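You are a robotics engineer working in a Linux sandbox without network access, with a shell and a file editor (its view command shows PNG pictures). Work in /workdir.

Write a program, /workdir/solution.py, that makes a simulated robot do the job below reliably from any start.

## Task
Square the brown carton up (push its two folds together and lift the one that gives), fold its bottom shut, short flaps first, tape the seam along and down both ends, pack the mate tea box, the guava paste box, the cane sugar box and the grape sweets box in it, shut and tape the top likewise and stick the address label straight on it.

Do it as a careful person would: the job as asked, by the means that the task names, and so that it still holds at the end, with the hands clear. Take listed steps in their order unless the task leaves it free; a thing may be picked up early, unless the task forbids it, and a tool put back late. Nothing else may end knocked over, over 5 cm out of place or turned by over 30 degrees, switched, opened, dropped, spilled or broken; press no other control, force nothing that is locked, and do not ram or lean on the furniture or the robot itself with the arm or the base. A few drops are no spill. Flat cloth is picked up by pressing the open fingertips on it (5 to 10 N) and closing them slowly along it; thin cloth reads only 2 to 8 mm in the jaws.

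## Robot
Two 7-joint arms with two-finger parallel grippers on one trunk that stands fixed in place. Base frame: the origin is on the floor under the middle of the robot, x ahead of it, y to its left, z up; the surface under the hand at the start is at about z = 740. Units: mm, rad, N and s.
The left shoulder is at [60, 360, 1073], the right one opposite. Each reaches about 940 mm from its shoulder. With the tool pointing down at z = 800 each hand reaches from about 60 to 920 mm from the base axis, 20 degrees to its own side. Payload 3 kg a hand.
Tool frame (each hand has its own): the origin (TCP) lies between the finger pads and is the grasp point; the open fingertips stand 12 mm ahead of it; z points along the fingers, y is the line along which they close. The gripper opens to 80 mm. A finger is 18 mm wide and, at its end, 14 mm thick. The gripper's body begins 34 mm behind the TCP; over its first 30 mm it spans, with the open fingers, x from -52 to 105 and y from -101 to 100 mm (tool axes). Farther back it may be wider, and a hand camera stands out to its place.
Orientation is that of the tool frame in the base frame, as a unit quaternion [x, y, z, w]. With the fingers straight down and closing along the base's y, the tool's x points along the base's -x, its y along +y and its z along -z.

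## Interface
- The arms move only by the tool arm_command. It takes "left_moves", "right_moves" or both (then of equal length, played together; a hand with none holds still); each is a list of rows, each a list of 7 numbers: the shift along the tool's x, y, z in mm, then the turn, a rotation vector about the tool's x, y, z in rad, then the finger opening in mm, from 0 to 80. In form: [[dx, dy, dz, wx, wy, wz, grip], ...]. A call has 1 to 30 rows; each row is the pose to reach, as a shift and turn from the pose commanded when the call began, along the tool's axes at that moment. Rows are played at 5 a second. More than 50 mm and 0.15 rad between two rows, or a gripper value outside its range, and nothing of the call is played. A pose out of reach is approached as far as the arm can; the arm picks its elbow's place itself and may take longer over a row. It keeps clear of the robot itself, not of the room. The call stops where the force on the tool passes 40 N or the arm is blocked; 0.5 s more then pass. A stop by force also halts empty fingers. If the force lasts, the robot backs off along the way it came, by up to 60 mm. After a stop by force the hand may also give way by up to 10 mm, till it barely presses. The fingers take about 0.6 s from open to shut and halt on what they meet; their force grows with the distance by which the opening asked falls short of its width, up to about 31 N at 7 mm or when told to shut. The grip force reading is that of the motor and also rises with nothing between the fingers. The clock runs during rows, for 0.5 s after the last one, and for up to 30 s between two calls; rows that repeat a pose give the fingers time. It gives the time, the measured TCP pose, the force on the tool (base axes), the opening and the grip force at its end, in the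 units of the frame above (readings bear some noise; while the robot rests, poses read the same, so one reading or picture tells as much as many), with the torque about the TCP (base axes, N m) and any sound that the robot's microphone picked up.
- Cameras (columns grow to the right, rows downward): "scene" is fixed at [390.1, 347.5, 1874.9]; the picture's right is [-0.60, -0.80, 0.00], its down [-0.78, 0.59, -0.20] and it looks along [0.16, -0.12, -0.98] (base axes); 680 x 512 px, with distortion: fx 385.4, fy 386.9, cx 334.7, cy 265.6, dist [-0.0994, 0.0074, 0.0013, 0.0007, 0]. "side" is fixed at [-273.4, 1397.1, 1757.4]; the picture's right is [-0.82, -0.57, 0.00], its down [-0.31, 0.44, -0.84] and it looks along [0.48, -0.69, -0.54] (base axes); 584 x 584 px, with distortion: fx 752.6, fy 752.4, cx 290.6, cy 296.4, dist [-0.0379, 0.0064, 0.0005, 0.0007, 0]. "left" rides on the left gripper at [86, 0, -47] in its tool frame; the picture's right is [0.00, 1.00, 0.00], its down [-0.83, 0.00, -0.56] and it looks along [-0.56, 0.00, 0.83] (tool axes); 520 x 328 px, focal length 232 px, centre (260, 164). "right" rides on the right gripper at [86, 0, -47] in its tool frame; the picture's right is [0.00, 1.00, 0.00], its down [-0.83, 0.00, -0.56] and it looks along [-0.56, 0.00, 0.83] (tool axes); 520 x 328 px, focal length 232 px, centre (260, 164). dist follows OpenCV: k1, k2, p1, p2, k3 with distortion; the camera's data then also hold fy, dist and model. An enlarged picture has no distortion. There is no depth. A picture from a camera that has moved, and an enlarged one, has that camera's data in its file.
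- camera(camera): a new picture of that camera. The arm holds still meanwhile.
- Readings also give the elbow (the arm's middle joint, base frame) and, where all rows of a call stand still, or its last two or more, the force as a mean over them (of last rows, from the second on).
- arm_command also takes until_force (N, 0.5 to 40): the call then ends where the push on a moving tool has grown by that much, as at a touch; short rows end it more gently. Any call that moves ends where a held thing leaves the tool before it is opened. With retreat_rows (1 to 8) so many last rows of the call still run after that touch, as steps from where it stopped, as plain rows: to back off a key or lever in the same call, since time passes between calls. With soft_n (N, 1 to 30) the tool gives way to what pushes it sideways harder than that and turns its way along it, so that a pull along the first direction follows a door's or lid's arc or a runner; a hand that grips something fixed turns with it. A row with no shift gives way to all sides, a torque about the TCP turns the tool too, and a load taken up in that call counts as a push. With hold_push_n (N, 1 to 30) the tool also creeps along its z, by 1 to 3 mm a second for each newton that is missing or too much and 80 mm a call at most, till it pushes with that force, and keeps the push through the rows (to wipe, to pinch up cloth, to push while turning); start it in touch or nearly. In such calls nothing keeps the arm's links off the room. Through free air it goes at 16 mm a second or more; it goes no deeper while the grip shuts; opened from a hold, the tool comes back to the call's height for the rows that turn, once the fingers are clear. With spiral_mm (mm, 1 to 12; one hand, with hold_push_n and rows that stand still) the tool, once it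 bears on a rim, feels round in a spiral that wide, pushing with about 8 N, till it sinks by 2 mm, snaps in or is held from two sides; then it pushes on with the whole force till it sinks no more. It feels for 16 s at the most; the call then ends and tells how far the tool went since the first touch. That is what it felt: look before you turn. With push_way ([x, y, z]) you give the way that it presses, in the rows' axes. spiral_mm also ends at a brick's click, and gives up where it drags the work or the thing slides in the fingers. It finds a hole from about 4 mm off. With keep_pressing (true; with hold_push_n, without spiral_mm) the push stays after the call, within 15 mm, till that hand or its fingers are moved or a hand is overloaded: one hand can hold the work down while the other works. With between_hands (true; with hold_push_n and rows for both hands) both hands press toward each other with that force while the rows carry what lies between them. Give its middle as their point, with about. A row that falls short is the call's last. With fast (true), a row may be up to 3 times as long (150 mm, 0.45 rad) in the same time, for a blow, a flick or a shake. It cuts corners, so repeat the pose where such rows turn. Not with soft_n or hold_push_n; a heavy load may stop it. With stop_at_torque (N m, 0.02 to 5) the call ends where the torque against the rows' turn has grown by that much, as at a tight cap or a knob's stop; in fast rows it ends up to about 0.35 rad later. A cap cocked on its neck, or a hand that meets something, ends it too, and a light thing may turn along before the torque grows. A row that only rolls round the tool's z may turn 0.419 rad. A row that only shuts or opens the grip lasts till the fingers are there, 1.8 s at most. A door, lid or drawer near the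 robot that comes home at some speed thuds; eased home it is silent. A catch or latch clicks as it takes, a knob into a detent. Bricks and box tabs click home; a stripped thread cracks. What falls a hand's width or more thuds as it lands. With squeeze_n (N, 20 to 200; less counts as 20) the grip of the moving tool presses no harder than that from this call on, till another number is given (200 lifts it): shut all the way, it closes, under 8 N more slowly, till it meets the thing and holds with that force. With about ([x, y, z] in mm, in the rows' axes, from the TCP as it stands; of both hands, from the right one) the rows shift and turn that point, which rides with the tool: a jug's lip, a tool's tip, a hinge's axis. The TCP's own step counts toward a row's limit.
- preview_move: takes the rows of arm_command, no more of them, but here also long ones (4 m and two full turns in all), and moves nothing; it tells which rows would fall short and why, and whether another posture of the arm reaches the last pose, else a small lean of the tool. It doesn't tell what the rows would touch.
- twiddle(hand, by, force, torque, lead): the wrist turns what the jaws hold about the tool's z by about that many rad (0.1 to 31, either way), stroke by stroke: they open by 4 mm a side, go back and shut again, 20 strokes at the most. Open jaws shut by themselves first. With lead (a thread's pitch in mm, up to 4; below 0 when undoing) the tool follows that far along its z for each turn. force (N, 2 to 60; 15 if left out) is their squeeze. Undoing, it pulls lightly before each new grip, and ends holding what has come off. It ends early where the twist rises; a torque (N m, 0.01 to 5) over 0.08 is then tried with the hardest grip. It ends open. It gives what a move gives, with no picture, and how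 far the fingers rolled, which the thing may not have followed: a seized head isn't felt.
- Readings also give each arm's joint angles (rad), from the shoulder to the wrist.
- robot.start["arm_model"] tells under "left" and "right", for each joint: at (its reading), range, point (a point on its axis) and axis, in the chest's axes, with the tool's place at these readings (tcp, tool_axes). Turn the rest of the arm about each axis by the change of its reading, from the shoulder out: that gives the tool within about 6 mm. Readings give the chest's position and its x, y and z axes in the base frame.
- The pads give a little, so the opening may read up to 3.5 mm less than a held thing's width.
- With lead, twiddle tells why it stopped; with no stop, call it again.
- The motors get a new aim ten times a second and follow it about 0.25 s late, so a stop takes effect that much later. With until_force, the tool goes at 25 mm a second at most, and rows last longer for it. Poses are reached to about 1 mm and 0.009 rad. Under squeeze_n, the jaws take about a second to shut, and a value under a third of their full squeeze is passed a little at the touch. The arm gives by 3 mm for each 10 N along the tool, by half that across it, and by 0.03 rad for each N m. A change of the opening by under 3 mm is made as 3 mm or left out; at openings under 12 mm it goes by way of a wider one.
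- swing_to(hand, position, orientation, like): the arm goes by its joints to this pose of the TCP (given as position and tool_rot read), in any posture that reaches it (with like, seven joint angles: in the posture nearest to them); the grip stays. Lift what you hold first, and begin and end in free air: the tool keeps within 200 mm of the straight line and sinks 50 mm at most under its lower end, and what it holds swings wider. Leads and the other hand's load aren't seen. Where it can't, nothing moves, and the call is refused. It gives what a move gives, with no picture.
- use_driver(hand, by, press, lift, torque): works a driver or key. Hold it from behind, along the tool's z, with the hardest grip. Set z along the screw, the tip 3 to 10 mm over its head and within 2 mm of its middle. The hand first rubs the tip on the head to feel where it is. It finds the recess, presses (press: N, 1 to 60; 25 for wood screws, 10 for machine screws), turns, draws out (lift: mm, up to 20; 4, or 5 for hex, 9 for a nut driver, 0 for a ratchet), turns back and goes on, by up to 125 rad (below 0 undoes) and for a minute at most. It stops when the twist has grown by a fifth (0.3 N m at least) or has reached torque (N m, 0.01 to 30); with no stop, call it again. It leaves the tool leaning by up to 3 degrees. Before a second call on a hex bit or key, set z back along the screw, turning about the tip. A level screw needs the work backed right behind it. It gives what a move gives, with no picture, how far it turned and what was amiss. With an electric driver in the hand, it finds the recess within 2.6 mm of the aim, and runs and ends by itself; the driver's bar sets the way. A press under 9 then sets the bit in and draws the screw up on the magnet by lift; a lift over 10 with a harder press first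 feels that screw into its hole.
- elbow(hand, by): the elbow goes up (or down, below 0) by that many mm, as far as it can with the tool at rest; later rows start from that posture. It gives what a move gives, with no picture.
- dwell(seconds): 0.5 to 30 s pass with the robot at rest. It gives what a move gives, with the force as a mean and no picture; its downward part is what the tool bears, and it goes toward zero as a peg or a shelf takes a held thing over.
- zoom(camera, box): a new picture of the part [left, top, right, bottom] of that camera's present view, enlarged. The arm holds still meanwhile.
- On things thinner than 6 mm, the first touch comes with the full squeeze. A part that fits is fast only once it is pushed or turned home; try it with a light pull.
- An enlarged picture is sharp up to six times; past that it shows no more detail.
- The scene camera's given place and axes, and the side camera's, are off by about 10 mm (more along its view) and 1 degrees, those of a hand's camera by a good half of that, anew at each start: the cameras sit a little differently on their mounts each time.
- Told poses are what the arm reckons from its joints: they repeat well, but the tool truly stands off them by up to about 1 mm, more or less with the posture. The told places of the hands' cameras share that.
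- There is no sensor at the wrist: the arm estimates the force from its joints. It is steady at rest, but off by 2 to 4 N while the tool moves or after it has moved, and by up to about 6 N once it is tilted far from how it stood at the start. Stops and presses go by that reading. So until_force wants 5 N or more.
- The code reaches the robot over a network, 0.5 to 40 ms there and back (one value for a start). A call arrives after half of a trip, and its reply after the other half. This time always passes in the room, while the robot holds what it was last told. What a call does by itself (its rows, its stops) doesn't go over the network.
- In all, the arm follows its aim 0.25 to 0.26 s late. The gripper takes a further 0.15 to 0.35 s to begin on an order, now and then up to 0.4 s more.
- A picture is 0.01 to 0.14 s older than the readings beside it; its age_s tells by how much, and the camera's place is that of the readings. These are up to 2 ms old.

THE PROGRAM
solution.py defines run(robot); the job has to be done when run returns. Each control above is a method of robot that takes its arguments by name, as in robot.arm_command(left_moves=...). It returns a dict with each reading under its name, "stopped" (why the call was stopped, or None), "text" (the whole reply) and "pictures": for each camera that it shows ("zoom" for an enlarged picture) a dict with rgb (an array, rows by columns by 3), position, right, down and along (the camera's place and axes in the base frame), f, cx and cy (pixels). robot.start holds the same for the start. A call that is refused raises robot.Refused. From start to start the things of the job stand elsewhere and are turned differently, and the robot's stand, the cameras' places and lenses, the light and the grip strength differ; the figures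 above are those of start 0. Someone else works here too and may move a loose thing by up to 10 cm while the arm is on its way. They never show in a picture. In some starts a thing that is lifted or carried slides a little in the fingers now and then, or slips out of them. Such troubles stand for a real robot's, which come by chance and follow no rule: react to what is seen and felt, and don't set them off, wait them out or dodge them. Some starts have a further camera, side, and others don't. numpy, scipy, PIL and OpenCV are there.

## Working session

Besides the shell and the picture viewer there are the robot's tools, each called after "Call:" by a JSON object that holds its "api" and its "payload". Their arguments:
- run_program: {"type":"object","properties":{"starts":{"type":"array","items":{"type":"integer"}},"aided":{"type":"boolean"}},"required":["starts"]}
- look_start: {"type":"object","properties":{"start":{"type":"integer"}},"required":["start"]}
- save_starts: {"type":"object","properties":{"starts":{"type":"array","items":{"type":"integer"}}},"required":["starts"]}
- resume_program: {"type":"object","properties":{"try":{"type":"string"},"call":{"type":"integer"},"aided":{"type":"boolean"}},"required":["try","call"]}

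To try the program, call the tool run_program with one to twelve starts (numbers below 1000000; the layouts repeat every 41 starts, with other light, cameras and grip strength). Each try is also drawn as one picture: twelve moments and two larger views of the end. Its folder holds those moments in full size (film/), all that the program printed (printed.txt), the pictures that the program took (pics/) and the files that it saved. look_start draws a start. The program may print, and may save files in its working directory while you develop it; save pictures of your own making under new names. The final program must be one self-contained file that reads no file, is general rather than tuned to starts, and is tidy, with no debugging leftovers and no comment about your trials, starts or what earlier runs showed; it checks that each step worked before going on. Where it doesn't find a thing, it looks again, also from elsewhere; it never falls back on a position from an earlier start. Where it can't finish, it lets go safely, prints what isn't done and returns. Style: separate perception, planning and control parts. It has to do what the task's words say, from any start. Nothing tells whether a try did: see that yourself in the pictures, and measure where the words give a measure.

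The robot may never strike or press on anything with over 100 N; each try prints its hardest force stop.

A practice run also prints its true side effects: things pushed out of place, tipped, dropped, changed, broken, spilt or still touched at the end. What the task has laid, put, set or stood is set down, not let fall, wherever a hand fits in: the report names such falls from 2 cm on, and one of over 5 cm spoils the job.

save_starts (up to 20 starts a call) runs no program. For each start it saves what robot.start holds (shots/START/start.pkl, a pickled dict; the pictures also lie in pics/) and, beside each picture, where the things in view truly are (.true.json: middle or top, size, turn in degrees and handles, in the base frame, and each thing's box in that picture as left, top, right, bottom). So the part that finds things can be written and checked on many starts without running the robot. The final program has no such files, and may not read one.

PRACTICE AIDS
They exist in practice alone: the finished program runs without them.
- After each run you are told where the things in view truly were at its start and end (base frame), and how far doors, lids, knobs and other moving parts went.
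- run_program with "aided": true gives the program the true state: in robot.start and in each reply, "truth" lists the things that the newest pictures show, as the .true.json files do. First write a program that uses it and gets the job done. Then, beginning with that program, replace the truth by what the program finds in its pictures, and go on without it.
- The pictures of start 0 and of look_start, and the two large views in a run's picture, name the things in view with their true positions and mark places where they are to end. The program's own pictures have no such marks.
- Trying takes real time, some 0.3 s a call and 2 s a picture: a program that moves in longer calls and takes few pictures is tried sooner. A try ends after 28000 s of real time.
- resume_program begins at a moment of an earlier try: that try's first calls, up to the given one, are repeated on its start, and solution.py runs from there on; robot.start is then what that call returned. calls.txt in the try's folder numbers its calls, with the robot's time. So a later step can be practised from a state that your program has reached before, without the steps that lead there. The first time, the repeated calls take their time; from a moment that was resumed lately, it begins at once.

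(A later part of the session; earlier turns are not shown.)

```bash
cd /workdir; cat src/60_job.py
```

```text
# ======================================================================== the job

def expect(condition, otherwise):
    if not condition:
        raise Setback(otherwise)


def together(stages):
    """Turn a list of poses for both hands into a path for each hand."""
    return {hand: [stage[hand] for stage in stages] for hand in stages[0]}


def both(opening):
    return dict.fromkeys(HANDS, opening)


@contextmanager
def on_setback(undo):
    """Undo a piece of work that fails, before the failure is passed on."""
    try:
        yield
    except Setback:
        undo()
        raise


class Job:
    """The steps of the job. Each looks first, acts, and checks what it has done."""

    def __init__(self, robot):
        self.arms, self.room = Arms(robot), Room()
        self.mover = Mover(self.arms, self.room)
        self.lenses = {hand: Lens() for hand in HANDS}
        self.carton = self.spot = None
        self.doubts = {}

    def steps(self):
        closing = lambda end: [(f'shutting the {end}', self.shut), (f'taping the {end}', self.tape)]
        return [('finding the things', self.survey), ('squaring the carton', self.square),
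                ('standing the carton on its top', self.stand_up), *closing('bottom'),
                ('laying the carton down', self.tip_over), ('standing the carton on its bottom', self.stand_up),
                ('opening the top', self.spread), *[(f'packing the {name}', partial(self.pack, name)) for name in BOXES],
                *closing('top'), ('sticking the label on', self.label)]

    # ---- looking

    def look(self, *hands):
        return [View(*self.arms.picture(hand), self.arms.width(hand), self.lenses[hand]) for hand in hands]

    def look_from(self, poses):
        self.mover.travel({hand: [pose] for hand, pose in poses.items()}, dict.fromkeys(poses, 80))
        return self.look(*poses)

    def seek(self, what, finder, place, hands=HANDS):
        """Look at a place until a finder finds its thing, from other sides if need be."""
        views = []
        for dx, dy, dz in ((0, 0, 0), (60, -50, 30), (-60, 50, 60)):
            x, y = np.clip(place[0] + dx, 520, 720), place[1] + dy
            views += self.look_from({hand: watching(hand, x, y, self.mover.height + dz) for hand in hands})
            found = finder(views)
            if found is not None:
                return found
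        raise Setback(f'the {what} is not to be seen')

    def see_carton(self, *guesses, hands=HANDS):
        guesses = guesses or (self.carton,)
        self.mover.height = max(Mover.CRUISE, max(outline(guess.shape(), 2)[:, 2].max() for guess in guesses) + 165)
        self.carton = self.seek('carton', lambda views: find_carton(views, *guesses), guesses[0].frame[:2, 3], hands)
        return self.carton

    def confirm(self, name, expected, found, fit):
        """Object to a thing that is not where the hands expect it, unless a second look has found it there again."""
        doubted = self.doubts.pop(name, None)
        if fit.support > 0.4 and apart(found, expected)[0] < 6:
            return True
        if doubted is None or apart(doubted, expected)[0] > 4:
            self.doubts[name] = expected
            raise Setback(f'the {name} seems to have been moved')
        return False

    def confirm_carton(self, *hands):
        """A last look from close by."""
        carton, found = fit_carton(self.look(*hands), self.carton, (8, 5, 3))
        self.confirm('carton', self.carton.frame, carton.frame, found)

    def confirm_thing(self, name, hand, colour, shape):
        """A last look from close by; returns how the hand's aim has to be corrected."""
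        expected = self.room.things[name]
        pose, found = locate(self.look(hand), colour, shape, expected[2, 3], place_of(expected), (20, 14, 8, 5, 3, 3))
        if self.confirm(name, expected, pose, found):
            self.room.things[name] = pose
        return self.room.things[name] @ inverse(expected)

    def survey(self):
        self.mover.rise(*HANDS)
        views = []
        for poses in zip(*map(survey_poses, HANDS)):
            self.arms.move(dict(zip(HANDS, poses)), 240, 41, both(80), settle=1)
            views += self.look(*HANDS)
        for lens in self.lenses.values():
            learn_colour_cast([view for view in views if view.lens is lens])
        expect(learn_mounts(views, list(self.lenses.values())) > 60, 'the views share too little to check the cameras')
        self.carton = find_flat_carton(views) or self.seek('carton', find_flat_carton, (620, 0))
        finders = {name: (partial(find_box, name=name), (650, 250)) for name in BOXES}
        finders.update(gun=(find_gun, (650, -200)), label=(find_label, (620, -300)))
        for name, (finder, place) in finders.items():
            pose = finder(views)
            self.room.things[name] = self.seek(name, finder, place) if pose is None else pose
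        self.room.top, self.room.relief = map_table(views, self.room.shapes() + self.carton.shape(), Room.CELL)
        self.spot = plan_spot(self.room)

    # ---- the carton

    def square(self):
        arms = self.arms
        plan = plan_squaring(self.see_carton(), self.room)
        if plan.clearance(self.room) < 0:
            self.drag(plan_drag(self.carton, self.room))
            plan = plan_squaring(self.see_carton(), self.room)
        self.mover.travel({hand: plan.path(hand) for hand in HANDS}, both(plan.OPENING))
        self.confirm_carton(*HANDS)
        arms.move(plan.hover(0), speed=40, settle=1)
        rest = arms.force(plan.leading) - arms.force(plan.trailing)

        def correction(wanted):
            line = unit(arms.aim[plan.leading][:3, 3] - arms.aim[plan.trailing][:3, 3])
            return 0.45 * (wanted - (arms.force(plan.leading) - arms.force(plan.trailing) - rest) @ line / 2)

        press = 0.0
        for _ in range(8):
            press += min(correction(31), 5.5)
            arms.move(plan.poses(*plan.BEGINNING, press), speed=20, settle=1)
            if correction(31) < 0.7:
                break
        expect(press < 24, 'the fingers have missed the folds')
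        for *stage, push in plan.STAGES:
            press += np.clip(correction(push), -6, 2) if push else 0
            arms.move(plan.poses(*stage, press), speed=60, settle=1)
        arms.wait(5)
        arms.move(together([plan.poses(*stage, press) for stage in plan.RETURN]), speed=60)
        arms.move(together(plan.leaving(press)), speed=40)
        expect(self.see_carton(plan.result()).skew > -25, 'the carton has not stayed open')

    def drag(self, shift):
        """Slide the flat carton under the fingertips of one hand."""
        hand = 'left' if self.carton.frame[1, 3] > 0 else 'right'
        over = fingertips(pointing_down(90 * SIDE[hand]), (*self.carton.frame[:2, 3], TABLE + 16))
        self.mover.travel({hand: [raised(over, 40), shifted(over, shift)]}, {hand: 80})
        self.confirm_carton(hand)
        self.arms.move({hand: over})
        self.arms.move({hand: at_height(over, TABLE + TIP + 2 * BOARD - 3.5)}, speed=15, settle=1)
        self.arms.move({hand: shifted(self.arms.aim[hand], shift)}, speed=40)
        self.arms.move({hand: raised(self.arms.aim[hand], 30)}, speed=60)
        self.carton = self.carton.moved(*shift)

    def stand_up(self):
        arms = self.arms
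        plan = plan_stand_up(self.carton, self.spot, self.room, self.mover.models)
        hand, ready = plan.hand, backed(plan.grasp, 55)
        self.mover.park(*(other for other in HANDS if other != hand))
        self.mover.travel({hand: [ready, plan.grasp] + plan.path}, {hand: 50})
        self.confirm_carton(hand)
        arms.move({hand: plan.grasp}, speed=60, settle=1)
        arms.grip({hand: 0}, squeeze_n=200)
        arms.move({hand: plan.path[:-1]}, speed=90, spin=25)
        arms.move({hand: plan.path[-1]}, speed=25, settle=1)
        arms.grip({hand: 30}, settle=2)
        arms.move({hand: backed(arms.aim[hand], 50)}, speed=100)
        expect(self.see_carton(plan.goal, self.carton).standing, 'the carton is not standing')

    def shut(self):
        self.fold_short_flaps()
        self.fold_long_flaps()

    def fold_short_flaps(self):
        arms, carton = self.arms, self.carton
        first = min(*carton.flaps[2:], 0)
        folding = [short_flap_poses(carton, angle) for angle in (first, *range(15, 151, 15))]
        ready = short_flap_poses(carton, first, 25)
        self.mover.travel(together([ready] + folding[::3]), both(0))
        self.confirm_carton(*HANDS)
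        arms.move(together([short_flap_poses(carton, first, 4)]), speed=60)
        arms.move(together(folding), speed=32)
        arms.wait(10)
        arms.move(together(folding[:5:-1] + [short_flap_poses(carton, 78, 25)]), speed=45)
        self.see_carton(replace(carton, skew=0.0, flaps=(*carton.flaps[:2], 88, 88)))

    def fold_long_flaps(self):
        arms, carton = self.arms, self.carton
        first = min(*carton.flaps[:2], 0) - 1
        angles = [first, *(angle for angle in (-40, -25, -10) if angle > first), 10, 20, 30, 50, 70, 88]
        folding = [long_flap_poses(carton, angle) for angle in angles]
        self.mover.travel(together([long_flap_poses(carton, first, 10)] + folding[::2]), both(80))
        self.confirm_carton(*HANDS)
        jammed = arms.move(together(folding), speed=35, until_force=20)['stopped']
        if not jammed:
            arms.wait(4)
            arms.move(together([long_flap_poses(carton, 60, 4), long_flap_poses(carton, 30, 8)]), speed=70)
        expect(not jammed, 'the long flaps do not go down over the short ones')
        self.see_carton(replace(carton, flaps=(50, 50, 90, 90)))

    def hold_carton(self, along, lean):
        """Press both long flaps down with the left hand."""
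        poses = [holding_pose(self.carton, along, lean, height) for height in (62, 4, -3)]
        self.mover.travel({'left': poses}, {'left': HOLDING_OPENING})
        self.arms.move({'left': poses[1]}, speed=40)
        self.arms.move({'left': poses[2]}, speed=15, settle=1)

    def release_carton(self):
        self.arms.move({'left': raised(self.arms.aim['left'], 70)}, speed=60)
        self.mover.park('left')

    def tape(self):
        self.hold_carton(60, 25)
        self.see_carton(replace(self.carton, flaps=SHUT), hands=['right'])
        grasp = self.take_gun()
        try:
            self.lay_tape()
        finally:
            self.put_back('right', grasp, GUN_HANDLE_WIDTH)
        expect(min(self.see_carton().flaps[:2]) > 75, 'the tape does not hold the flaps')

    def take_gun(self):
        arms, things = self.arms, self.room.things
        things['gun'] = self.seek('tape gun', find_gun, things['gun'][:2, 3] + (60, 60), ['right'])
        grasp = gun_grasp(things['gun'], self.room, self.carton.shape())
        self.mover.travel({'right': [backed(grasp, 45), grasp]}, {'right': 50})
        grasp = self.confirm_thing('gun', 'right', 'red', gun_red_shape()) @ grasp
        arms.move({'right': [backed(grasp, 40), grasp]}, speed=40, settle=1)
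        arms.grip({'right': 0}, squeeze_n=200)
        arms.move({'right': raised(grasp, 40)}, speed=50, settle=1)
        expect(arms.holds('right', GUN_HANDLE_WIDTH), 'the tape gun is not in the hand')
        return grasp

    def put_back(self, hand, grasp, width):
        """Set a thing down where it was taken, if the hand still holds it."""
        arms = self.arms
        if arms.holds(hand, width):
            self.mover.travel({hand: [raised(grasp, 25)]})
            arms.move({hand: raised(grasp, -1)}, speed=25, until_force=8)
            arms.grip({hand: min(width + 28, 80)}, settle=2)
            arms.move({hand: backed(arms.aim[hand], 50)}, speed=100)

    def lay_tape(self):
        """One strip: up the right end, along the seam and down the left end."""
        arms, end = self.arms, HALF_LONG
        self.mover.height = self.carton.crease + 275
        poses = lambda *stations: [taping_pose(self.carton, *station) for station in stations]
        roll = lambda *stations, speed=30: arms.move({'right': poses(*stations)}, speed=speed, spin=30, settle=1)
        self.mover.travel({'right': poses((-end - 25, 35, 0), (-end - 20, -52, 32), (-end, 17, 15), (end - 9, 8, -20),
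                                          (end + 16, 6, -75), (end + 2, -52, -75), (end + 30, 70, -50), (-200, 90, 0))})
        roll((-end - 25, -20, 15), (-end - 20, -52, 32), speed=80)
        roll((-end - 2, -52, 32), speed=15)
        roll((-end - 1, -35, 32), (-end + 1, -9, 32))
        roll((-end - 13, -7, 32), (-end - 12, 11, 25), (-end - 4, 17, 15), (-end + 8, 17, 5))
        roll((-end + 8, 8, 0), speed=15)
        roll((-end + 70, 8, 5))
        self.release_carton()
        roll((5, 8, -5), (55, 8, -10), (end - 9, 8, -20), speed=35)
        roll((end - 6, 11, -45), (end - 4, 14, -60), (end + 10, 14, -68), (end + 16, 6, -75), (end + 17, -14, -75))
        self.hold_carton(0, 0)
        roll((end + 2, -14, -75), speed=15)
        roll((end + 2, -52, -75))
        roll((end + 18, -52, -72))
        self.release_carton()
        roll((end + 30, -30, -60), (end + 30, 70, -50), (0, 90, -20), (-200, 90, 0), speed=200)

    def tip_over(self):
        arms = self.arms
        plan = Tipping(self.carton)
        frames, start = plan.frames(), self.carton.frame
        path = [plan.hands(pose, -6) for pose in frames]
        self.mover.travel(together([plan.hands(start, 50)] + path[::3] + [plan.hands(frames[-1], 40)]), both(plan.OPENING))
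        self.confirm_carton(*HANDS)
        arms.move(plan.hands(start, 6), speed=80)
        arms.move(plan.hands(start, -6), speed=15, settle=1)
        arms.move(together(path[:-1]), speed=70, spin=25)
        arms.move(path[-1], speed=20, settle=1)
        arms.move(together([plan.hands(frames[-1], 8), plan.hands(frames[-1], 40)]), speed=50)
        expect(not self.see_carton(plan.goal, replace(self.carton)).standing, 'the carton is still upside down')

    def spread(self):
        arms, carton = self.arms, self.carton
        bending = [spreading_poses(carton, angle) for angle in (0, 20, 40, 60, 80, 92)]
        ready = spreading_poses(carton, 0, 10)
        self.mover.travel(together([{hand: raised(pose, 50) for hand, pose in ready.items()}] + bending[::2]), both(80))
        self.confirm_carton(*HANDS)
        arms.move(ready, speed=50)
        arms.move(together(bending), speed=40)
        arms.wait(8)
        arms.move(together(bending[:1:-1] + [spreading_poses(carton, 30)]), speed=60)
        expect(max(self.see_carton(replace(carton, flaps=(-52, -52, 0, 0))).flaps[:2]) < -35, 'the flaps do not stay open')

    # ---- the boxes

    def pack(self, name):
        """The first box goes to one end of the carton, the others are stacked in its middle."""
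        names = list(BOXES)
        first = name == names[0]
        floor = TABLE + BOARD + sum(BOXES[other][1][2] for other in names[1:names.index(name)])
        grasp = self.take_box(name)
        with on_setback(lambda: self.put_back('left', grasp, BOXES[name][1][1])):
            self.put_in(name, grasp, floor)
        if first:
            self.nudge()
        self.arms.move({'left': inside_pose(self.carton, 0, max(self.carton.crease, self.arms.aim['left'][2, 3]))}, speed=50)
        self.see_carton()

    def take_box(self, name):
        arms, room, size = self.arms, self.room, BOXES[name][1]
        room.things[name] = self.seek(name, partial(find_box, name=name), room.things[name][:2, 3] - (0, 90), ['left'])
        grasp = choose_box_grasp(name, room, self.carton, self.mover.models['left'])
        self.mover.travel({'left': [raised(grasp, 55), grasp]}, {'left': 80})
        grasp = self.confirm_thing(name, 'left', 'other', [block(size)]) @ grasp
        arms.move({'left': [raised(grasp, 40), grasp]}, speed=40, settle=1)
        arms.grip({'left': 0}, settle=5, squeeze_n=20)
        with on_setback(lambda: arms.grip({'left': 80})):
            expect(arms.holds('left', size[1]), f'the fingers have missed the {name}')
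        arms.move({'left': raised(grasp, 45)}, speed=60)
        expect(arms.holds('left', size[1]), f'the {name} has not come up with the hand')
        return grasp

    def put_in(self, name, grasp, floor):
        arms = self.arms
        path = packing_path(self.carton, name, box_in_hand(self.room.things[name], grasp), floor)
        self.mover.travel({'left': path}, more=self.carton.shape())
        arms.move({'left': path[1]})
        if not arms.move({'left': path[2:4]}, speed=25, spin=18, until_force=8)['stopped']:
            arms.move({'left': path[4]}, speed=10, until_force=6)
        expect(arms.pose('left')[2, 3] < path[-1][2, 3] + 15, f'the {name} does not go down into the carton')
        arms.grip({'left': BOXES[name][1][1] + 6})
        del self.room.things[name]
        arms.move({'left': raised(arms.aim['left'], 40)}, speed=40)
        arms.resume_aim('left')

    def nudge(self):
        """Slide the box just put in to the end of the carton."""
        arms, path = self.arms, nudging_path(self.carton)
        arms.move({'left': raised(path[0], 10)}, speed=40, spin=25)
        arms.move({'left': path[0]}, speed=40, opening={'left': 0}, settle=4)
        if not arms.move({'left': path[1:]}, speed=15, spin=15, until_force=10)['stopped']:
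            for opening in (25, 45, 60, 70, 40):
                arms.grip({'left': opening}, settle=0)

    # ---- the label

    def label(self):
        arms, things = self.arms, self.room.things
        things['label'] = self.seek('label', find_label, things['label'][:2, 3] + (20, 110), ['right'])
        camera = max((1, -1), key=lambda side: self.mover.models['right'].best_track(
            peeling_path(things['label'], side) + laying_path(self.carton, side), self.room)[0])
        peeling, path = peeling_path(things['label'], camera), laying_path(self.carton, camera)
        self.mover.park('left')
        self.mover.travel({'right': peeling + path}, {'right': LABEL_OPENING})
        peeling = in_frame(self.confirm_thing('label', 'right', 'white', [block(LABEL)]), peeling)
        arms.move({'right': peeling[1]})
        arms.move({'right': peeling[2:4]}, speed=25, settle=1)
        arms.grip({'right': 0}, settle=4)
        arms.move({'right': peeling[4:]}, speed=35)
        self.mover.travel({'right': path})
        self.hold_carton(88, 25)
        arms.move({'right': path[1:3]}, speed=100, settle=5)
        arms.move({'right': path[3:]}, speed=25, settle=1)
        arms.grip({'right': 20})
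        arms.move({'right': shifted(path[-1], self.carton.ground[:3, :3] @ (0, -45, 0))}, speed=25)
        arms.move({'right': raised(arms.aim['right'], 50)}, speed=60)
        self.release_carton()
        self.see_carton()
        presses = [self.carton.ground @ fingertips(pointing_down(-90), LABEL_PLACE + (0, y, self.carton.crease + 2))
                   for y in (38, 0, -38)]
        self.mover.park('left')
        self.mover.travel({'right': [raised(presses[0], 30)]}, {'right': 20})
        for press in presses:
            arms.move({'right': [raised(press, 15), raised(press, -3), raised(press, 15)]}, speed=25)
        self.see_carton()

    def let_go(self):
        for hand in HANDS:
            self.arms.move({hand: raised(self.arms.aim[hand], 40)}, speed=40)


def run(robot):
    job = Job(robot)
    steps = job.steps()
    for index, (name, step) in enumerate(steps):
        for _ in range(3):
            try:
                step()
                break
            except Setback as setback:
                print(f'{name}: {setback}')
                job.let_go()
        else:
            print('Not done:', ', '.join(name for name, _ in steps[index:]))
            return
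    job.mover.park(*HANDS)
    print('Done.')
```

```bash
cd /workdir; cat src/42_moves.py
```

```text
class Squaring:
    """Pushing the flat carton's folds together, so that it opens as a diamond on its lower crease.

    The `leading` hand has the fold of the lower long wall, the `trailing` hand the other one.
    """

    # opening of the carton, lift of the lower long wall, lean of the two hands, push
    STAGES = ((6, 0, 4.5, 4.5, 32), (12, 0, 5, 5, 28), (20, 2, 6, 5, 22), (30, 6, 8, 4, 18), (45, 14, 10, 2, 14),
              (60, 22, 13, 0, 0), (75, 28, 16, 0, 0), (90, 34, 20, 0, 0), (105, 39, 26, -3, 0),
              (115, 42, 32, -5, 0), (125, 44, 38, -5, 0), (133, 46, 43, -5, 0))
    BEGINNING = (2, 0, 4.5, 4.5)
    RETURN = ((110, 40, 30, -3), (95, 34, 24, 0), (88, 22, 25, 0), (86, 11, 28, 0))
    OPENING = 30
    PLACES = (0, -20, 20, -35, 35)     # along the folds

    def __init__(self, carton, along):
        self.base = carton.ground @ frame(origin=(along, (SHORT - LONG) / 2, TABLE + 4))
        self.leading, self.trailing = HANDS if self.base[1, 1] > 0 else HANDS[::-1]

    def poses(self, opened, lift, lead_lean, trail_lean, press=0.0):
        lead = LONG * vec(0, cos(lift), sin(lift))
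        trail = SHORT * vec(0, -cos(opened - lift), sin(opened - lift))
        out = unit(lead - trail) * (BOARD * sin(opened / 2) - press)
        poses = {}
        for hand, fold, rotation, below in ((self.leading, lead + out, pointing_down(90, lead_lean), min(1 + 2 * lift, 6)),
                                            (self.trailing, trail - out, pointing_down(-90, -trail_lean), min(7 + lift, 10))):
            poses[hand] = self.base @ fingertips(rotation, fold + FINGER[0] / 2 * rotation[:, 0] + below * rotation[:, 2])
        return poses

    def hover(self, height):
        """The hands beside the folds, not yet touching."""
        poses = self.poses(*self.BEGINNING, press=-6)
        return {hand: raised(pose, height + (hand == self.trailing) * 0.5) for hand, pose in poses.items()}

    def leaving(self, press):
        """The leading finger lets its fold slide down; then both hands draw away."""
        last = self.poses(*self.RETURN[-1], press)
        out = self.base[:3, 1]
        return [{self.leading: shifted(backed(last[self.leading], back), aside * out),
                 self.trailing: shifted(last[self.trailing], -away * out)} for back, aside, away in ((0, 14, 12), (25, 14, 35))]

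    def path(self, hand):
        stages = [stage[:4] for stage in self.STAGES[3::2]] + list(self.RETURN)
        return [self.hover(60)[hand], self.hover(0)[hand]] + [self.poses(*stage)[hand] for stage in stages]

    def clearance(self, room):
        return min(room.clearance(hand_points(self.path(hand), self.OPENING)) for hand in HANDS)

    def result(self):
        """The carton as it should lie afterward."""
        skew = -10.0
        centre = carry(self.base, (0, LONG / 2 + SHORT / 2 * sin(skew), 0))
        return lying_carton(*centre[:2], yaw_of(self.base), skew)


def plan_squaring(carton, room):
    """The place along the folds at which the hands have the most room."""
    return max((Squaring(carton, along) for along in Squaring.PLACES),
               key=lambda plan: min(plan.clearance(room), 8))


def plan_drag(carton, room):
    """The shortest shift of the flat carton that leaves the hands room at its folds."""
    own = outline(carton.shape(), 12)
    hands = [np.vstack([hand_points(Squaring(carton, along).path(hand)[1:4], Squaring.OPENING) for hand in HANDS])
             for along in Squaring.PLACES[::3] + Squaring.PLACES[-1:]]
    feet, at_first = carry(carton.ground, grid((-70, 70), (-110, 110), (0,))), min(room.clearance(own), 4)

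    def merit(shift):
        if not room.on_table(feet + shift).all():
            return -np.inf
        swept = room.clearance(np.vstack([own + shift / 2, own + shift]))
        return (min(max(room.clearance(points + shift) for points in hands), 8) - np.linalg.norm(shift) / 40
                + 3 * min(swept - at_first, 0))

    coarse = max(grid(range(-120, 41, 20), range(-45, 46, 15), (0,)), key=merit)
    return max(coarse + grid((-10, 0, 10), (-8, -4, 0, 4, 8), (0,)), key=merit)


def carried(carton, goal, room, steps=8):
    """Frames that take a carton to a goal, low over the table and clear of what stands on it."""
    own = carry(inverse(carton.frame), outline(carton.shape(), 4))
    frames = []
    for share in np.linspace(0, 1, steps + 1):
        pose = blend(carton.frame, goal, share)
        pose = raised(pose, TABLE + 30 - carry(pose, own)[:, 2].min())
        while 0 < share < 1 and room.clearance(carry(pose, own)) < 18 and pose[2, 3] < TABLE + 300:
            pose = raised(pose, 15)
        frames.append(pose)
    for i in range(1, steps):
        frames[i] = at_height(frames[i], max(frames[i][2, 3], frames[i - 1][2, 3] - 25, frames[i + 1][2, 3] - 25))
    return frames


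@dataclass
class Carry:
    hand: str
    grasp: np.ndarray
    path: list
    goal: object


def plan_stand_up(carton, spot, room, arms):
    """Pinch the upper long flap of the lying carton and stand it at the spot, that flap's end up."""
    goal = standing_carton(*spot, carton.other_flaps == SHUT)
    options = []
    for hand, slant, along, roll in itertools.product(HANDS, (0, -25, 25, -45, 45), (0, -45, 45), (90, -90)):
        rotation = turn(X, slant) @ pointing_down(roll)
        own = frame(rotation, (SHORT / 2 * cos(carton.skew) + BOARD / 2, SHORT / 2 * sin(carton.skew) + along,
                               DEPTH / 2 + FLAP - 22 * cos(slant)))
        options.append((abs(slant) / 300 + abs(along) / 900, hand, own))
    frames = carried(carton, goal.frame, room)
    best, best_merit = None, -np.inf
    for penalty, hand, own in sorted(options, key=lambda option: option[0]):
        if best_merit > 0.5 - penalty:
            break
        grasp = carton.frame @ own
        path = [pose @ own for pose in frames] + [goal.frame @ own]
        approach = [raised(backed(grasp, 55), 150), backed(grasp, 55), grasp]
        gap = room.clearance(hand_points(approach + path, 50))
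        comfort, _ = arms[hand].best_track(approach + path[::2] + path[-1:], room)
        if comfort + min(gap - 10, 0) / 30 - penalty > best_merit:
            best, best_merit = Carry(hand, grasp, path, goal), comfort + min(gap - 10, 0) / 30 - penalty
    if best is None:
        raise Setback('no arm can stand the carton up from where it lies')
    return best


def short_flap_poses(carton, angle, gap=0.0):
    """Both shut hands on the short flaps; they begin at the sharp corners, which squares the carton."""
    radius = np.interp(angle, (0, 60, 90, 120, 150), (55, 50, 40, 32, 30))
    lean, twist = np.interp(angle, (0, 60, 110, 150), (50, 40, 22, 10)), np.interp(angle, (60, 100), (10, 22))
    aside = np.interp(angle, (20, 60), (np.clip(2 * carton.skew, -15, 15), 0))
    poses = {}
    for hand, side in SIDE.items():
        crease = vec(side * aside, side * (LONG + BOARD) / 2, carton.crease - STEP)
        up, out = vec(0, -side * sin(angle), cos(angle)), vec(0, side * cos(angle), sin(angle))
        rotation = pointing_down(180 - side * twist, 0, -side * lean)
        poses[hand] = carton.ground @ touching(rotation, crease + radius * up, out, 0, BOARD / 2 + gap)
    return poses


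LONG_FLAP_SIDE = {'left': 1, 'right': -1}     # the left hand takes the far flap, the right one the near flap
STAGGER = 40.0                                # each hand works this far to its own side


def long_flap_poses(carton, angle, gap=0.0):
    """Both hands outside the long flaps: against the edge of one that leans out, else on its face."""
    poses = {}
    for hand, side in LONG_FLAP_SIDE.items():
        rotation = pointing_down(90 - 90 * side, np.interp(angle, (0, 60), (0, 5 if side > 0 else 28)))
        crease = vec(side * (SHORT + BOARD) / 2, side * STAGGER, carton.crease)
        up, out = vec(-side * sin(angle), 0, cos(angle)), vec(side * cos(angle), 0, sin(angle))
        if angle < 0:
            edge = crease + FLAP * up + (FINGER[0] / 2 + BOARD / 2 + gap) * side * X
            pose = fingertips(rotation, edge - 16 * Z)
        else:
            radius = np.interp(angle, (0, 30, 50, 70, 88), (58, 52, 48, 42, 38))
            pose = touching(rotation, crease + radius * up, out, 80, BOARD / 2 + gap)
        poses[hand] = carton.ground @ pose
    return poses


def spreading_poses(carton, angle, gap=0.0):
    """Both open hands inside the long flaps, side by side, bending them outward."""
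    poses = {}
    for hand, side in LONG_FLAP_SIDE.items():
        crease = vec(side * SHORT / 2, side * STAGGER, carton.crease)
        up, inward = vec(side * sin(angle), 0, cos(angle)), vec(-side * cos(angle), 0, sin(angle))
        rotation = pointing_down(90 - 90 * side, 0 if side > 0 else 15)
        poses[hand] = carton.ground @ touching(rotation, crease + 56 * up, inward, 80, BOARD / 2 + gap)
    return poses


HOLDING_OPENING = 72


def holding_pose(carton, along, lean, height):
    """The left hand astride the seam, its fingertips at a height over the shut flaps."""
    return carton.ground @ fingertips(pointing_down(90, lean), vec(0, along, carton.crease + 2 + height))


GUN_GRIP = frame(pointing_down(180), (55, 0, 2))


def gun_grasp(gun, room, more=()):
    """The grasp on the gun's handle, leaning no more than the things beside it ask for."""
    grasps = [gun @ GUN_GRIP @ frame(turn(X, lean)) for lean in (0, 6, -6, 12, -12)]
    return max(grasps, key=lambda grasp: min(room.clearance(hand_points([grasp], 50), ['gun'], more), 6))


def taping_pose(carton, along, height, slant):
    """The gun's roller over the seam, at a height from the shut flaps; it leads the hand by `slant`."""
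    forward = vec(0, sin(slant), -cos(slant))
    rotation = np.c_[forward, np.cross(-X, forward), -X]
    roller = vec(0, along, carton.crease + 2 + height)
    return carton.ground @ frame(rotation, roller - rotation @ GUN_ROLLER) @ GUN_GRIP


class Tipping:
    """Laying the carton on its far wall, squeezed between both hands at its ends."""

    OPENING = 36

    def __init__(self, carton):
        self.carton = carton
        self.goal = lying_carton(*carry(carton.ground, (max(12, 585 - carton.frame[0, 3]), 0, 0))[:2],
                                 yaw_of(carton.ground), shut_behind=True)

    def hands(self, pose, gap):
        poses = {}
        for hand, side in SIDE.items():
            rotation = turn(Y, 62) @ np.c_[-Z, side * X, -side * Y] @ turn(Y, -6)
            poses[hand] = pose @ touching(rotation, vec(28 - HALF_SHORT, side * HALF_LONG, DEPTH / 2 - 36),
                                          side * Y, self.OPENING, gap)
        return poses

    def frames(self):
        own = carry(inverse(self.carton.frame), outline(self.carton.shape(), 2))
        end = self.goal.frame @ frame(turn(Y, 180))
        frames = [blend(self.carton.frame, end, share) for share in np.linspace(0, 1, 10)]
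        return [raised(pose, TABLE + 14 - carry(pose, own)[:, 2].min()) for pose in frames] + [end]


PACKING_LEAN = 26.0              # lets the hand's camera pass over the near wall
PACKING_ROLLS = (-25, 7, 0, 0)   # the first box goes to one end, the others are stacked in the middle


def box_grasps(name, pose, rolls=(0,)):
    """The grasps across a box, with the hand leaning away from its camera.

    A hand that is rolled to one side reaches farther; the box then comes round between the closing fingers.
    """
    top = BOXES[name][1][2] / 2
    return [pose @ planar(0, 0, heading) @ frame(pointing_down(0, -lean, roll), (6, 0, top - 3 - abs(roll) / 3))
            for roll in rolls for lean in (PACKING_LEAN, 18) for heading in (0, 180)]


def choose_box_grasp(name, room, carton, arm):
    def merit(grasp):
        gap = room.clearance(hand_points([grasp, raised(grasp, 60)], 80), [name], carton.shape())
        comfort, _ = arm.best_track([raised(grasp, 70), grasp], room, carton.shape())
        return min(gap, 6) / 10 + comfort + 2 * grasp[2, 2]

    for roll in (0, 8, 16, 24):
        grasp = max(box_grasps(name, room.things[name], {roll, -roll}), key=merit)
        if merit(grasp) > -np.inf:
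            return grasp
    raise Setback(f'the {name} is out of reach')


def box_in_hand(box, grasp):
    """How a box sits in the hand once its sides lie flat against the pads."""
    seen = inverse(grasp) @ box
    across = seen[:3, 1] * np.sign(seen[1, 1])
    return frame(cv2.Rodrigues(np.cross(across, Y))[0]) @ seen


def inside_pose(carton, roll, z):
    """The hand in the carton, which its body all but fills: a roll swings its fingers toward one end."""
    rotation = turn(X, -roll) @ pointing_down(0, -PACKING_LEAN)
    return carton.ground @ planar(0, 0, 180) @ frame(rotation, (18, 67 * rotation[1, 2], z))


def packing_path(carton, name, in_hand, floor):
    """The hand's way down into the carton, till the box stands at a height or the camera nears the flap."""
    roll = PACKING_ROLLS[list(BOXES).index(name)]
    z = floor - carry(inside_pose(carton, roll, 0) @ in_hand, corners(BOXES[name][1]))[:, 2].min()
    stations = ((0, carton.crease + 150), (0, carton.crease + 60), (0, max(carton.crease - 6, z + 25)),
                (roll, z + 20), (roll, max(z, TABLE + 41)))
    return [inside_pose(carton, *station) for station in stations]


def nudging_path(carton):
    """The shut fingers go down beside the first box; opening, they will slide it to the carton's end."""
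    return [inside_pose(carton, *station) for station in ((9, TABLE + 75), (9, TABLE + 45), (0, TABLE + 41))]


LABEL_PITCH = 52.0               # how far the fingers that take the label point down
LABEL_BITE = 11.0
LABEL_OPENING = 30


def label_rotation(camera):
    """Fingers ahead along x and down, one above the other, with the camera to the left (1) or right (-1)."""
    return turn(Y, LABEL_PITCH) @ np.c_[camera * Y, camera * Z, X]


def peeling_path(label, camera):
    """Hook the lower finger under the label's free end, bend that end up to the fingers' slope, and peel."""
    rotation, third = label_rotation(camera), LABEL[0] / 3
    ahead, up = rotation[:, 2], camera * rotation[:, 1]
    end = vec(-LABEL[0] / 2, 0, 0)
    hook = end + LABEL_BITE * ahead + (LABEL_OPENING / 2 - 4) * up
    pinch = end + third * X - (third - LABEL_BITE) * ahead
    points = [hook - 60 * ahead, hook - 25 * ahead, hook, pinch, pinch + (0, 0, 40), pinch + (-10, 0, 135)]
    return [label @ fingertips(rotation, point) for point in points]


LABEL_PLACE = vec(-35, 0, 0)     # the label's middle on the carton's top


def laying_path(carton, camera):
    """Touch the hanging end of the label down, then lay the rest back along the seam."""
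    rotation = turn(Z, 90) @ label_rotation(camera)
    stations = ((170, 190), (47, 150), (47, 100), (46, 80), (68, 58), (82, 39), (88, 26))
    return [carton.ground @ fingertips(rotation, LABEL_PLACE + (0, LABEL[0] / 2 - back, carton.crease + 2 + height))
            for back, height in stations]


def taping_yaw(y):
    """How a carton at this y has to be turned for the right arm to reach both of its ends with the gun."""
    return (y - 15) / 9


def plan_spot(room):
    """Where the carton stands for the work: in easy reach, and out of the way of all that is picked up."""
    picks = [[hand_points([grasp], 80) for grasp in box_grasps(name, room.things[name])] for name in BOXES]
    picks.append([hand_points([gun_grasp(room.things['gun'], room)], 50)])

    def merit(spot):
        carton = standing_carton(*spot, True, (-55, -55, 0, 0))
        bulk = placed(carton.ground, [span((-HALF_SHORT, HALF_SHORT), (-HALF_LONG, HALF_LONG), (TABLE, TABLE + 220)),
                                      span((-140, 140), (-110, 110), (carton.crease, carton.crease + 50))])
        feet = carry(carton.ground, grid((-HALF_SHORT - 8, HALF_SHORT), (-HALF_LONG, HALF_LONG), (0,)))
        gaps = [room.clearance(outline(bulk, 12)), room.clearance(hand_points([long_flap_poses(carton, -60, 8)['left']], 80))]
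        gaps += [max(distance_to(bulk, points).min() for points in options) for options in picks]
        return (np.minimum(gaps, 25).sum() + 3 * np.minimum(gaps, 8).sum() - 300 * np.sum(~room.on_table(feet))
                - abs(spot[0] - 575) / 4 - abs(spot[1] - 15) / 8)

    return max((vec(x, y, taping_yaw(y)) for x in range(545, 666, 15) for y in range(-75, 61, 15)), key=merit)
```

```bash
cd /workdir; cat src/40_planning.py src/32_finders.py
```

```text
# ======================================================================== planning

def distance_to(shape, points):
    """A lower bound of each point's distance from a shape; negative inside it."""
    nearest = np.full(len(points), np.inf)
    for lower, upper in shape:
        axis, sides = upper[0] - lower[0], np.roll(lower, -1, 0) - lower
        normals = np.vstack([np.cross(sides, axis), axis, -axis])
        anchors = np.vstack([lower, upper[0], lower[0]])
        normals *= np.sign(np.sum(normals * (anchors - (lower + upper).mean(0) / 2), 1))[:, None]
        normals /= np.linalg.norm(normals, axis=1)[:, None]
        nearest = np.minimum(nearest, np.max(points @ normals.T - np.sum(normals * anchors, 1), axis=1))
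    return nearest


def hand_points(poses, opening):
    points = np.vstack([outline(finger_shape(opening), 4), outline(hand_body_shape(), 7)])
    return np.vstack([carry(pose, points) for pose in poses])


class Room:
    """The table and what stands on it, the carton aside."""

    CELL = 5.0

    def __init__(self):
        self.things = {}
        self.top = self.relief = None

    def shape(self, name):
        own = gun_shape() if name == 'gun' else feeder_shape() if name == 'label' else [block(BOXES[name][1])]
        return placed(self.things[name], own)

    def shapes(self, without=()):
        return [prism for name in self.things if name not in without for prism in self.shape(name)]

    def _cells(self, image, points):
        return lookup(image.astype(np.float32), (points[:, 1::-1] - AREA[::-1, 0]) / self.CELL)

    def on_table(self, points):
        return self._cells(self.top, points) > 0.5

    def gaps(self, points, without=(), more=()):
        gaps = distance_to(self.shapes(without) + list(more), points)
        if self.relief is not None:
            relief = self._cells(cv2.dilate(self.relief, np.ones((3, 3))), points)
            gaps = np.minimum(gaps, np.where(relief > 1, 0.6 * (points[:, 2] - TABLE - relief), np.inf))
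        return gaps

    def clearance(self, points, without=(), more=()):
        return self.gaps(points, without, more).min()


def densified(poses, step=70.0, angle=25.0):
    dense = [poses[0]]
    for a, b in zip(poses, poses[1:]):
        count = int(np.max(apart(a, b) / vec(step, angle))) + 1
        dense += [blend(a, b, (i + 1) / count) for i in range(count)]
    return dense


class Arm:
    """The kinematics of one arm."""

    # Postures to begin a search from: fingers down, toward the other hand, and ahead in two ways.
    SEEDS = ((0.2, 0.3, 0, 1.9, 0, 1), (0.4, 0.4, -0.3, 2.1, 1.4, 1.3),
             (1.1, 0.6, 0, 2.1, -2, 1.4), (0.4, 0, 0.1, 2.5, -2.6, 1))

    def __init__(self, model, chest, side):
        self.side = side
        self.at, self.limits = np.array(model['at']), np.array(model['range'])
        self.points = carry(chest, model['point'])
        self.axes = np.array([chest[:3, :3] @ unit(axis) for axis in model['axis']])
        self.tool = chest @ frame(Rotation.from_matrix(np.transpose(model['tool_axes'])).as_matrix(), model['tcp'])

    def forward(self, joints):
        """The tool's pose, and each joint's axis and a point on it."""
        rotation, offset = np.eye(3), np.zeros(3)
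        axes, points = np.empty((2, 7, 3))
        for i, angle in enumerate(joints - self.at):
            axes[i], points[i] = rotation @ self.axes[i], rotation @ self.points[i] + offset
            rotation = rotation @ cv2.Rodrigues(self.axes[i] * angle)[0]
            offset = points[i] - rotation @ self.points[i]
        return frame(rotation, offset) @ self.tool, axes, points

    def solve(self, goal, joints):
        """Joint angles near the given ones that reach a pose, or None."""
        middle, half = self.limits.mean(1), np.ptp(self.limits, axis=1) / 2
        for step in range(50):
            tool, axes, points = self.forward(joints)
            error = np.r_[(goal[:3, 3] - tool[:3, 3]) / 300, cv2.Rodrigues(goal[:3, :3] @ tool[:3, :3].T)[0].ravel()]
            if step > 3 and np.abs(error).max() < 0.003:
                return joints
            jacobian = np.vstack([np.cross(axes, tool[:3, 3] - points).T / 300, axes.T])
            used = (joints - middle) / half
            freedom = jacobian.T * np.clip(8 * (1 - np.abs(used)), 0.03, 1)[:, None]
            undo = freedom @ np.linalg.inv(jacobian @ freedom + 5e-4 * np.eye(6))
            ease = -0.12 * used ** 7 * (step < 25)
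            change = undo @ (error - jacobian @ ease) + ease
            joints = np.clip(joints + change * min(1, 0.4 / (np.abs(change).max() + 1e-9)), *self.limits.T)
        return None

    def follow(self, poses, joints):
        """The joint angles along a path, or None if the arm cannot stay on it."""
        track = []
        for pose in densified(poses):
            joints = self.solve(pose, joints)
            if joints is None or track and np.abs(joints - track[-1]).max() > 1.2:
                return None
            track.append(joints)
        return np.array(track)

    def comfort(self, track, room, more=()):
        """High when the joints keep off their ends, the elbow is up and out and the links are clear."""
        if track is None:
            return -np.inf
        spare = min((track - self.limits[:, 0]).min(), (self.limits[:, 1] - track).min(), track[:, 3].min() - 0.5)
        points = np.array([self.forward(joints)[2] for joints in track])
        elbow, wrist, last = points[:, 3], points[:, 5], points[:, 6]
        links = np.vstack([elbow, (elbow + wrist) / 2, wrist, last])
        gap = min(room.clearance(links, more=more), links[:, 2].min() - TABLE) - 55
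        return (min(spare, 0.3) + min(gap, 25) / 100 + (elbow[:, 2].min() - 1300) / 2000
                + min((self.side * elbow[:, 1]).min() - 250, 0) / 700)

    def best_track(self, poses, room, more=()):
        """The most comfortable way to follow a path: its comfort and its joint angles."""
        starts = []
        for seed, roll in itertools.product(self.SEEDS, (-2.4, -0.8, 0.8)):
            joints = self.solve(poses[0], vec(*seed, roll))
            if joints is not None and all(np.abs(joints - other).max() > 0.5 for other in starts):
                starts.append(joints)
        tracks = [self.follow(poses, joints) for joints in starts] + [None]
        return max(((self.comfort(track, room, more), track) for track in tracks), key=lambda pair: pair[0])


def fingertips(rotation, point):
    """The tool pose that has the middle of its fingertips at a point."""
    return frame(rotation, point - TIP * rotation[:, 2])


def touching(rotation, point, normal, opening, gap=0.0):
    """The tool pose whose fingertips stand over a point and, with their nearest corner, at its plane."""
    half = opening / 2 + FINGER[1]
    nearest = np.min(corners((FINGER[0], 2 * half, 0)) @ rotation.T @ normal)
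    return fingertips(rotation, point + normal * (gap - nearest))


def in_frame(base, poses):
    return [base @ pose for pose in poses]


def watching(hand, x, y, z):
    """A pose from which a hand's camera looks at a place from that hand's own side."""
    return frame(pointing_down(90 * SIDE[hand], -4), (x - 20, y + 190 * SIDE[hand], z))


def survey_poses(hand):
    stations = ((540, 340, 180, -10), (600, 400, 90, -15), (640, 300, 20, -20), (600, 320, 90, -40), (580, 200, 90, -4))
    return [frame(pointing_down(SIDE[hand] * heading, lean), (x, SIDE[hand] * y, 1130)) for x, y, heading, lean in stations]


def locate(views, colour, shape, z, guess, reaches=(8, 6, 4, 3, 2)):
    """Fit a shape that lies level at a known height; returns its pose and the fit."""
    found = fit(views, colour, lambda v: placed(planar(*v, z), shape), guess[:3], (10, 10, 6), reaches)
    return planar(*found.values, z), found


def around(pose, radius):
    return pose[:2, 3, None] + vec(-radius, radius)


def place_of(pose):
    return vec(*pose[:2, 3], yaw_of(pose))


def find_box(views, name, near=None):
    """The pose of a box that lies on its large face, or None."""
    colour, size = BOXES[name]
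    area = AREA if near is None else around(near, 200)
    guess = search(views, colour, TABLE + size[2], [block(size)], range(0, 180, 6), area)
    pose, found = locate(views, 'other', [block(size)], TABLE + size[2] / 2, guess)
    return pose if guess[3] > 0.25 and found.support > 0.45 else None


def find_gun(views):
    z = TABLE + GUN_HEIGHT / 2
    guess = search(views, 'red', z + 22, gun_red_shape(), range(0, 360, 5))
    pose, found = locate(views, 'red', gun_red_shape(), z, guess)
    return pose if guess[3] > 0.4 and found.support > 0.6 else None


def find_label(views):
    """The label is white with a dark feeder round it, but for the end that hangs over."""
    z, shape = TABLE + LABEL_HEIGHT, [block(LABEL)]
    guess = search(views, 'white', z, shape, range(0, 180, 6))
    pose, found = locate(views, 'white', shape, z, guess)
    if guess[3] < 0.45 or found.support < 0.6:
        return None
    ends = [pose, pose @ planar(0, 0, 180)]
    feeder = grid(range(64, 82, 4), range(-48, 49, 8), [0])
    return max(ends, key=lambda end: share_of(views, 'other', carry(end, feeder)))


def share_of(views, colour, points):
    """The share of all sightings of some points that show a colour."""
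    clear = [view.sample(view.clear, points) for view in views]
    match = sum(np.sum(view.sample(view.tint(colour), points) * seen) for view, seen in zip(views, clear))
    return match / max(np.sum(clear), 1)


def fit_carton(views, guess, reaches=(14, 10, 6, 4, 3, 2)):
    """Adjust a carton's place, skew and flaps to the views; returns it and the fit."""
    flat = guess.skew == FLAT

    def carton_of(values):
        if flat:
            return guess.moved(*values)
        carton = replace(guess.moved(*values[:3]), skew=guess.skew + values[3], flaps=tuple(guess.flaps + values[4:]))
        if not guess.standing:
            carton.frame[2, 3] = TABLE + SHORT / 2 * cos(carton.skew) + BOARD
        return carton

    slack = (15, 15, 8) if flat else (15, 15, 8, 0.2 if guess.other_flaps == SHUT else 5, 6, 6, 6, 6)
    found = fit(views, 'brown', lambda values: carton_of(values).shape(), np.zeros(len(slack)), slack, reaches)
    return carton_of(found.values), found


def searched_carton(views, guess):
    """A carton moved to where its footprint best covers the brown in the views."""
    points = carry(inverse(guess.ground), outline(guess.shape(), 2))
    points = points[points[:, 2] < TABLE + 15]
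    footprint = span(*zip(points.min(0), points.max(0)))
    x, y, yaw, _ = search(views, 'brown', TABLE + 5, [footprint], yaw_of(guess.ground) + np.arange(-88, 89, 4))
    return guess.moved(*(vec(x, y, yaw) - place_of(guess.ground)))


def find_carton(views, *guesses):
    """The carton in one of the states that are expected, where it is expected or anywhere else; or None."""
    fits = []
    for guess in itertools.chain(guesses, (searched_carton(views, guess) for guess in guesses)):
        fits.append(fit_carton(views, guess))
        if fits[-1][1].support > 0.7:
            break
    carton, found = max(fits, key=lambda pair: pair[1].support)
    return carton if found.support > 0.5 else None


def find_flat_carton(views):
    """The slots between the upper layer's flaps tell which way round the flat carton lies."""
    carton = find_carton(views, lying_carton(600, 0, 0, FLAT))
    if carton is None:
        return None

    def slot_darkness(candidate):
        strip = grid([*range(-128, -68, 4), *range(72, 132, 4)], np.arange(-7, 8) + (LONG - SHORT) / 2, [TABLE + 11])
        points = carry(candidate.ground, strip)
        strips = [view.sample(view.brightness, points).reshape(-1, 15) for view in views
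                  if view.sample(view.clear, points).min() > 0.99]
        return sum(np.mean(np.median(strip, 1) - strip.min(1)) for strip in strips)

    return fit_carton(views, max(carton, carton.moved(0, 0, 180), key=slot_darkness), (4, 3, 2))[0]


def map_table(views, known, cell):
    """The table's top as a mask, and the height of whatever stands on it besides the known shapes.

    An unknown thing is taken to rise away from the robot, up to a height in keeping with its width.
    """
    def mask_of(shape, margin):
        mask = np.zeros(blue.shape, np.uint8)
        for prism in shape:
            spots = np.round((prism[..., 1::-1].reshape(-1, 2) - AREA[::-1, 0]) / cell).astype(np.int32)
            cv2.fillConvexPoly(mask, cv2.convexHull(spots), 1)
        return cv2.dilate(mask, np.ones((2 * margin + 1,) * 2, np.uint8))

    match, seen = overhead(views, 'table', TABLE, cell)
    blue = cv2.morphologyEx((match > np.maximum(0.7, 0.2 * seen)).astype(np.uint8), cv2.MORPH_OPEN, np.ones((3, 3)))
    blue = cv2.morphologyEx(blue, cv2.MORPH_CLOSE, np.ones((3, 3)))
    _, parts, stats, _ = cv2.connectedComponentsWithStats(blue)
    large = (stats[parts, cv2.CC_STAT_AREA] > 300) & (blue > 0)
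    top = cv2.fillConvexPoly(np.zeros_like(blue), cv2.convexHull(cv2.findNonZero(large.astype(np.uint8))), 1)
    unknown = cv2.morphologyEx(top & (1 - blue) & (1 - mask_of(known, 2)), cv2.MORPH_OPEN, np.ones((5, 5)))
    _, parts, stats, _ = cv2.connectedComponentsWithStats(unknown)
    depth = np.zeros(blue.shape)
    for row in range(1, len(depth)):
        depth[row] = (depth[row - 1] + cell) * unknown[row]
    return top, np.minimum(1.45 * depth + 10, np.minimum(0.7 * cell * stats[parts, cv2.CC_STAT_WIDTH], 275)) * unknown
```

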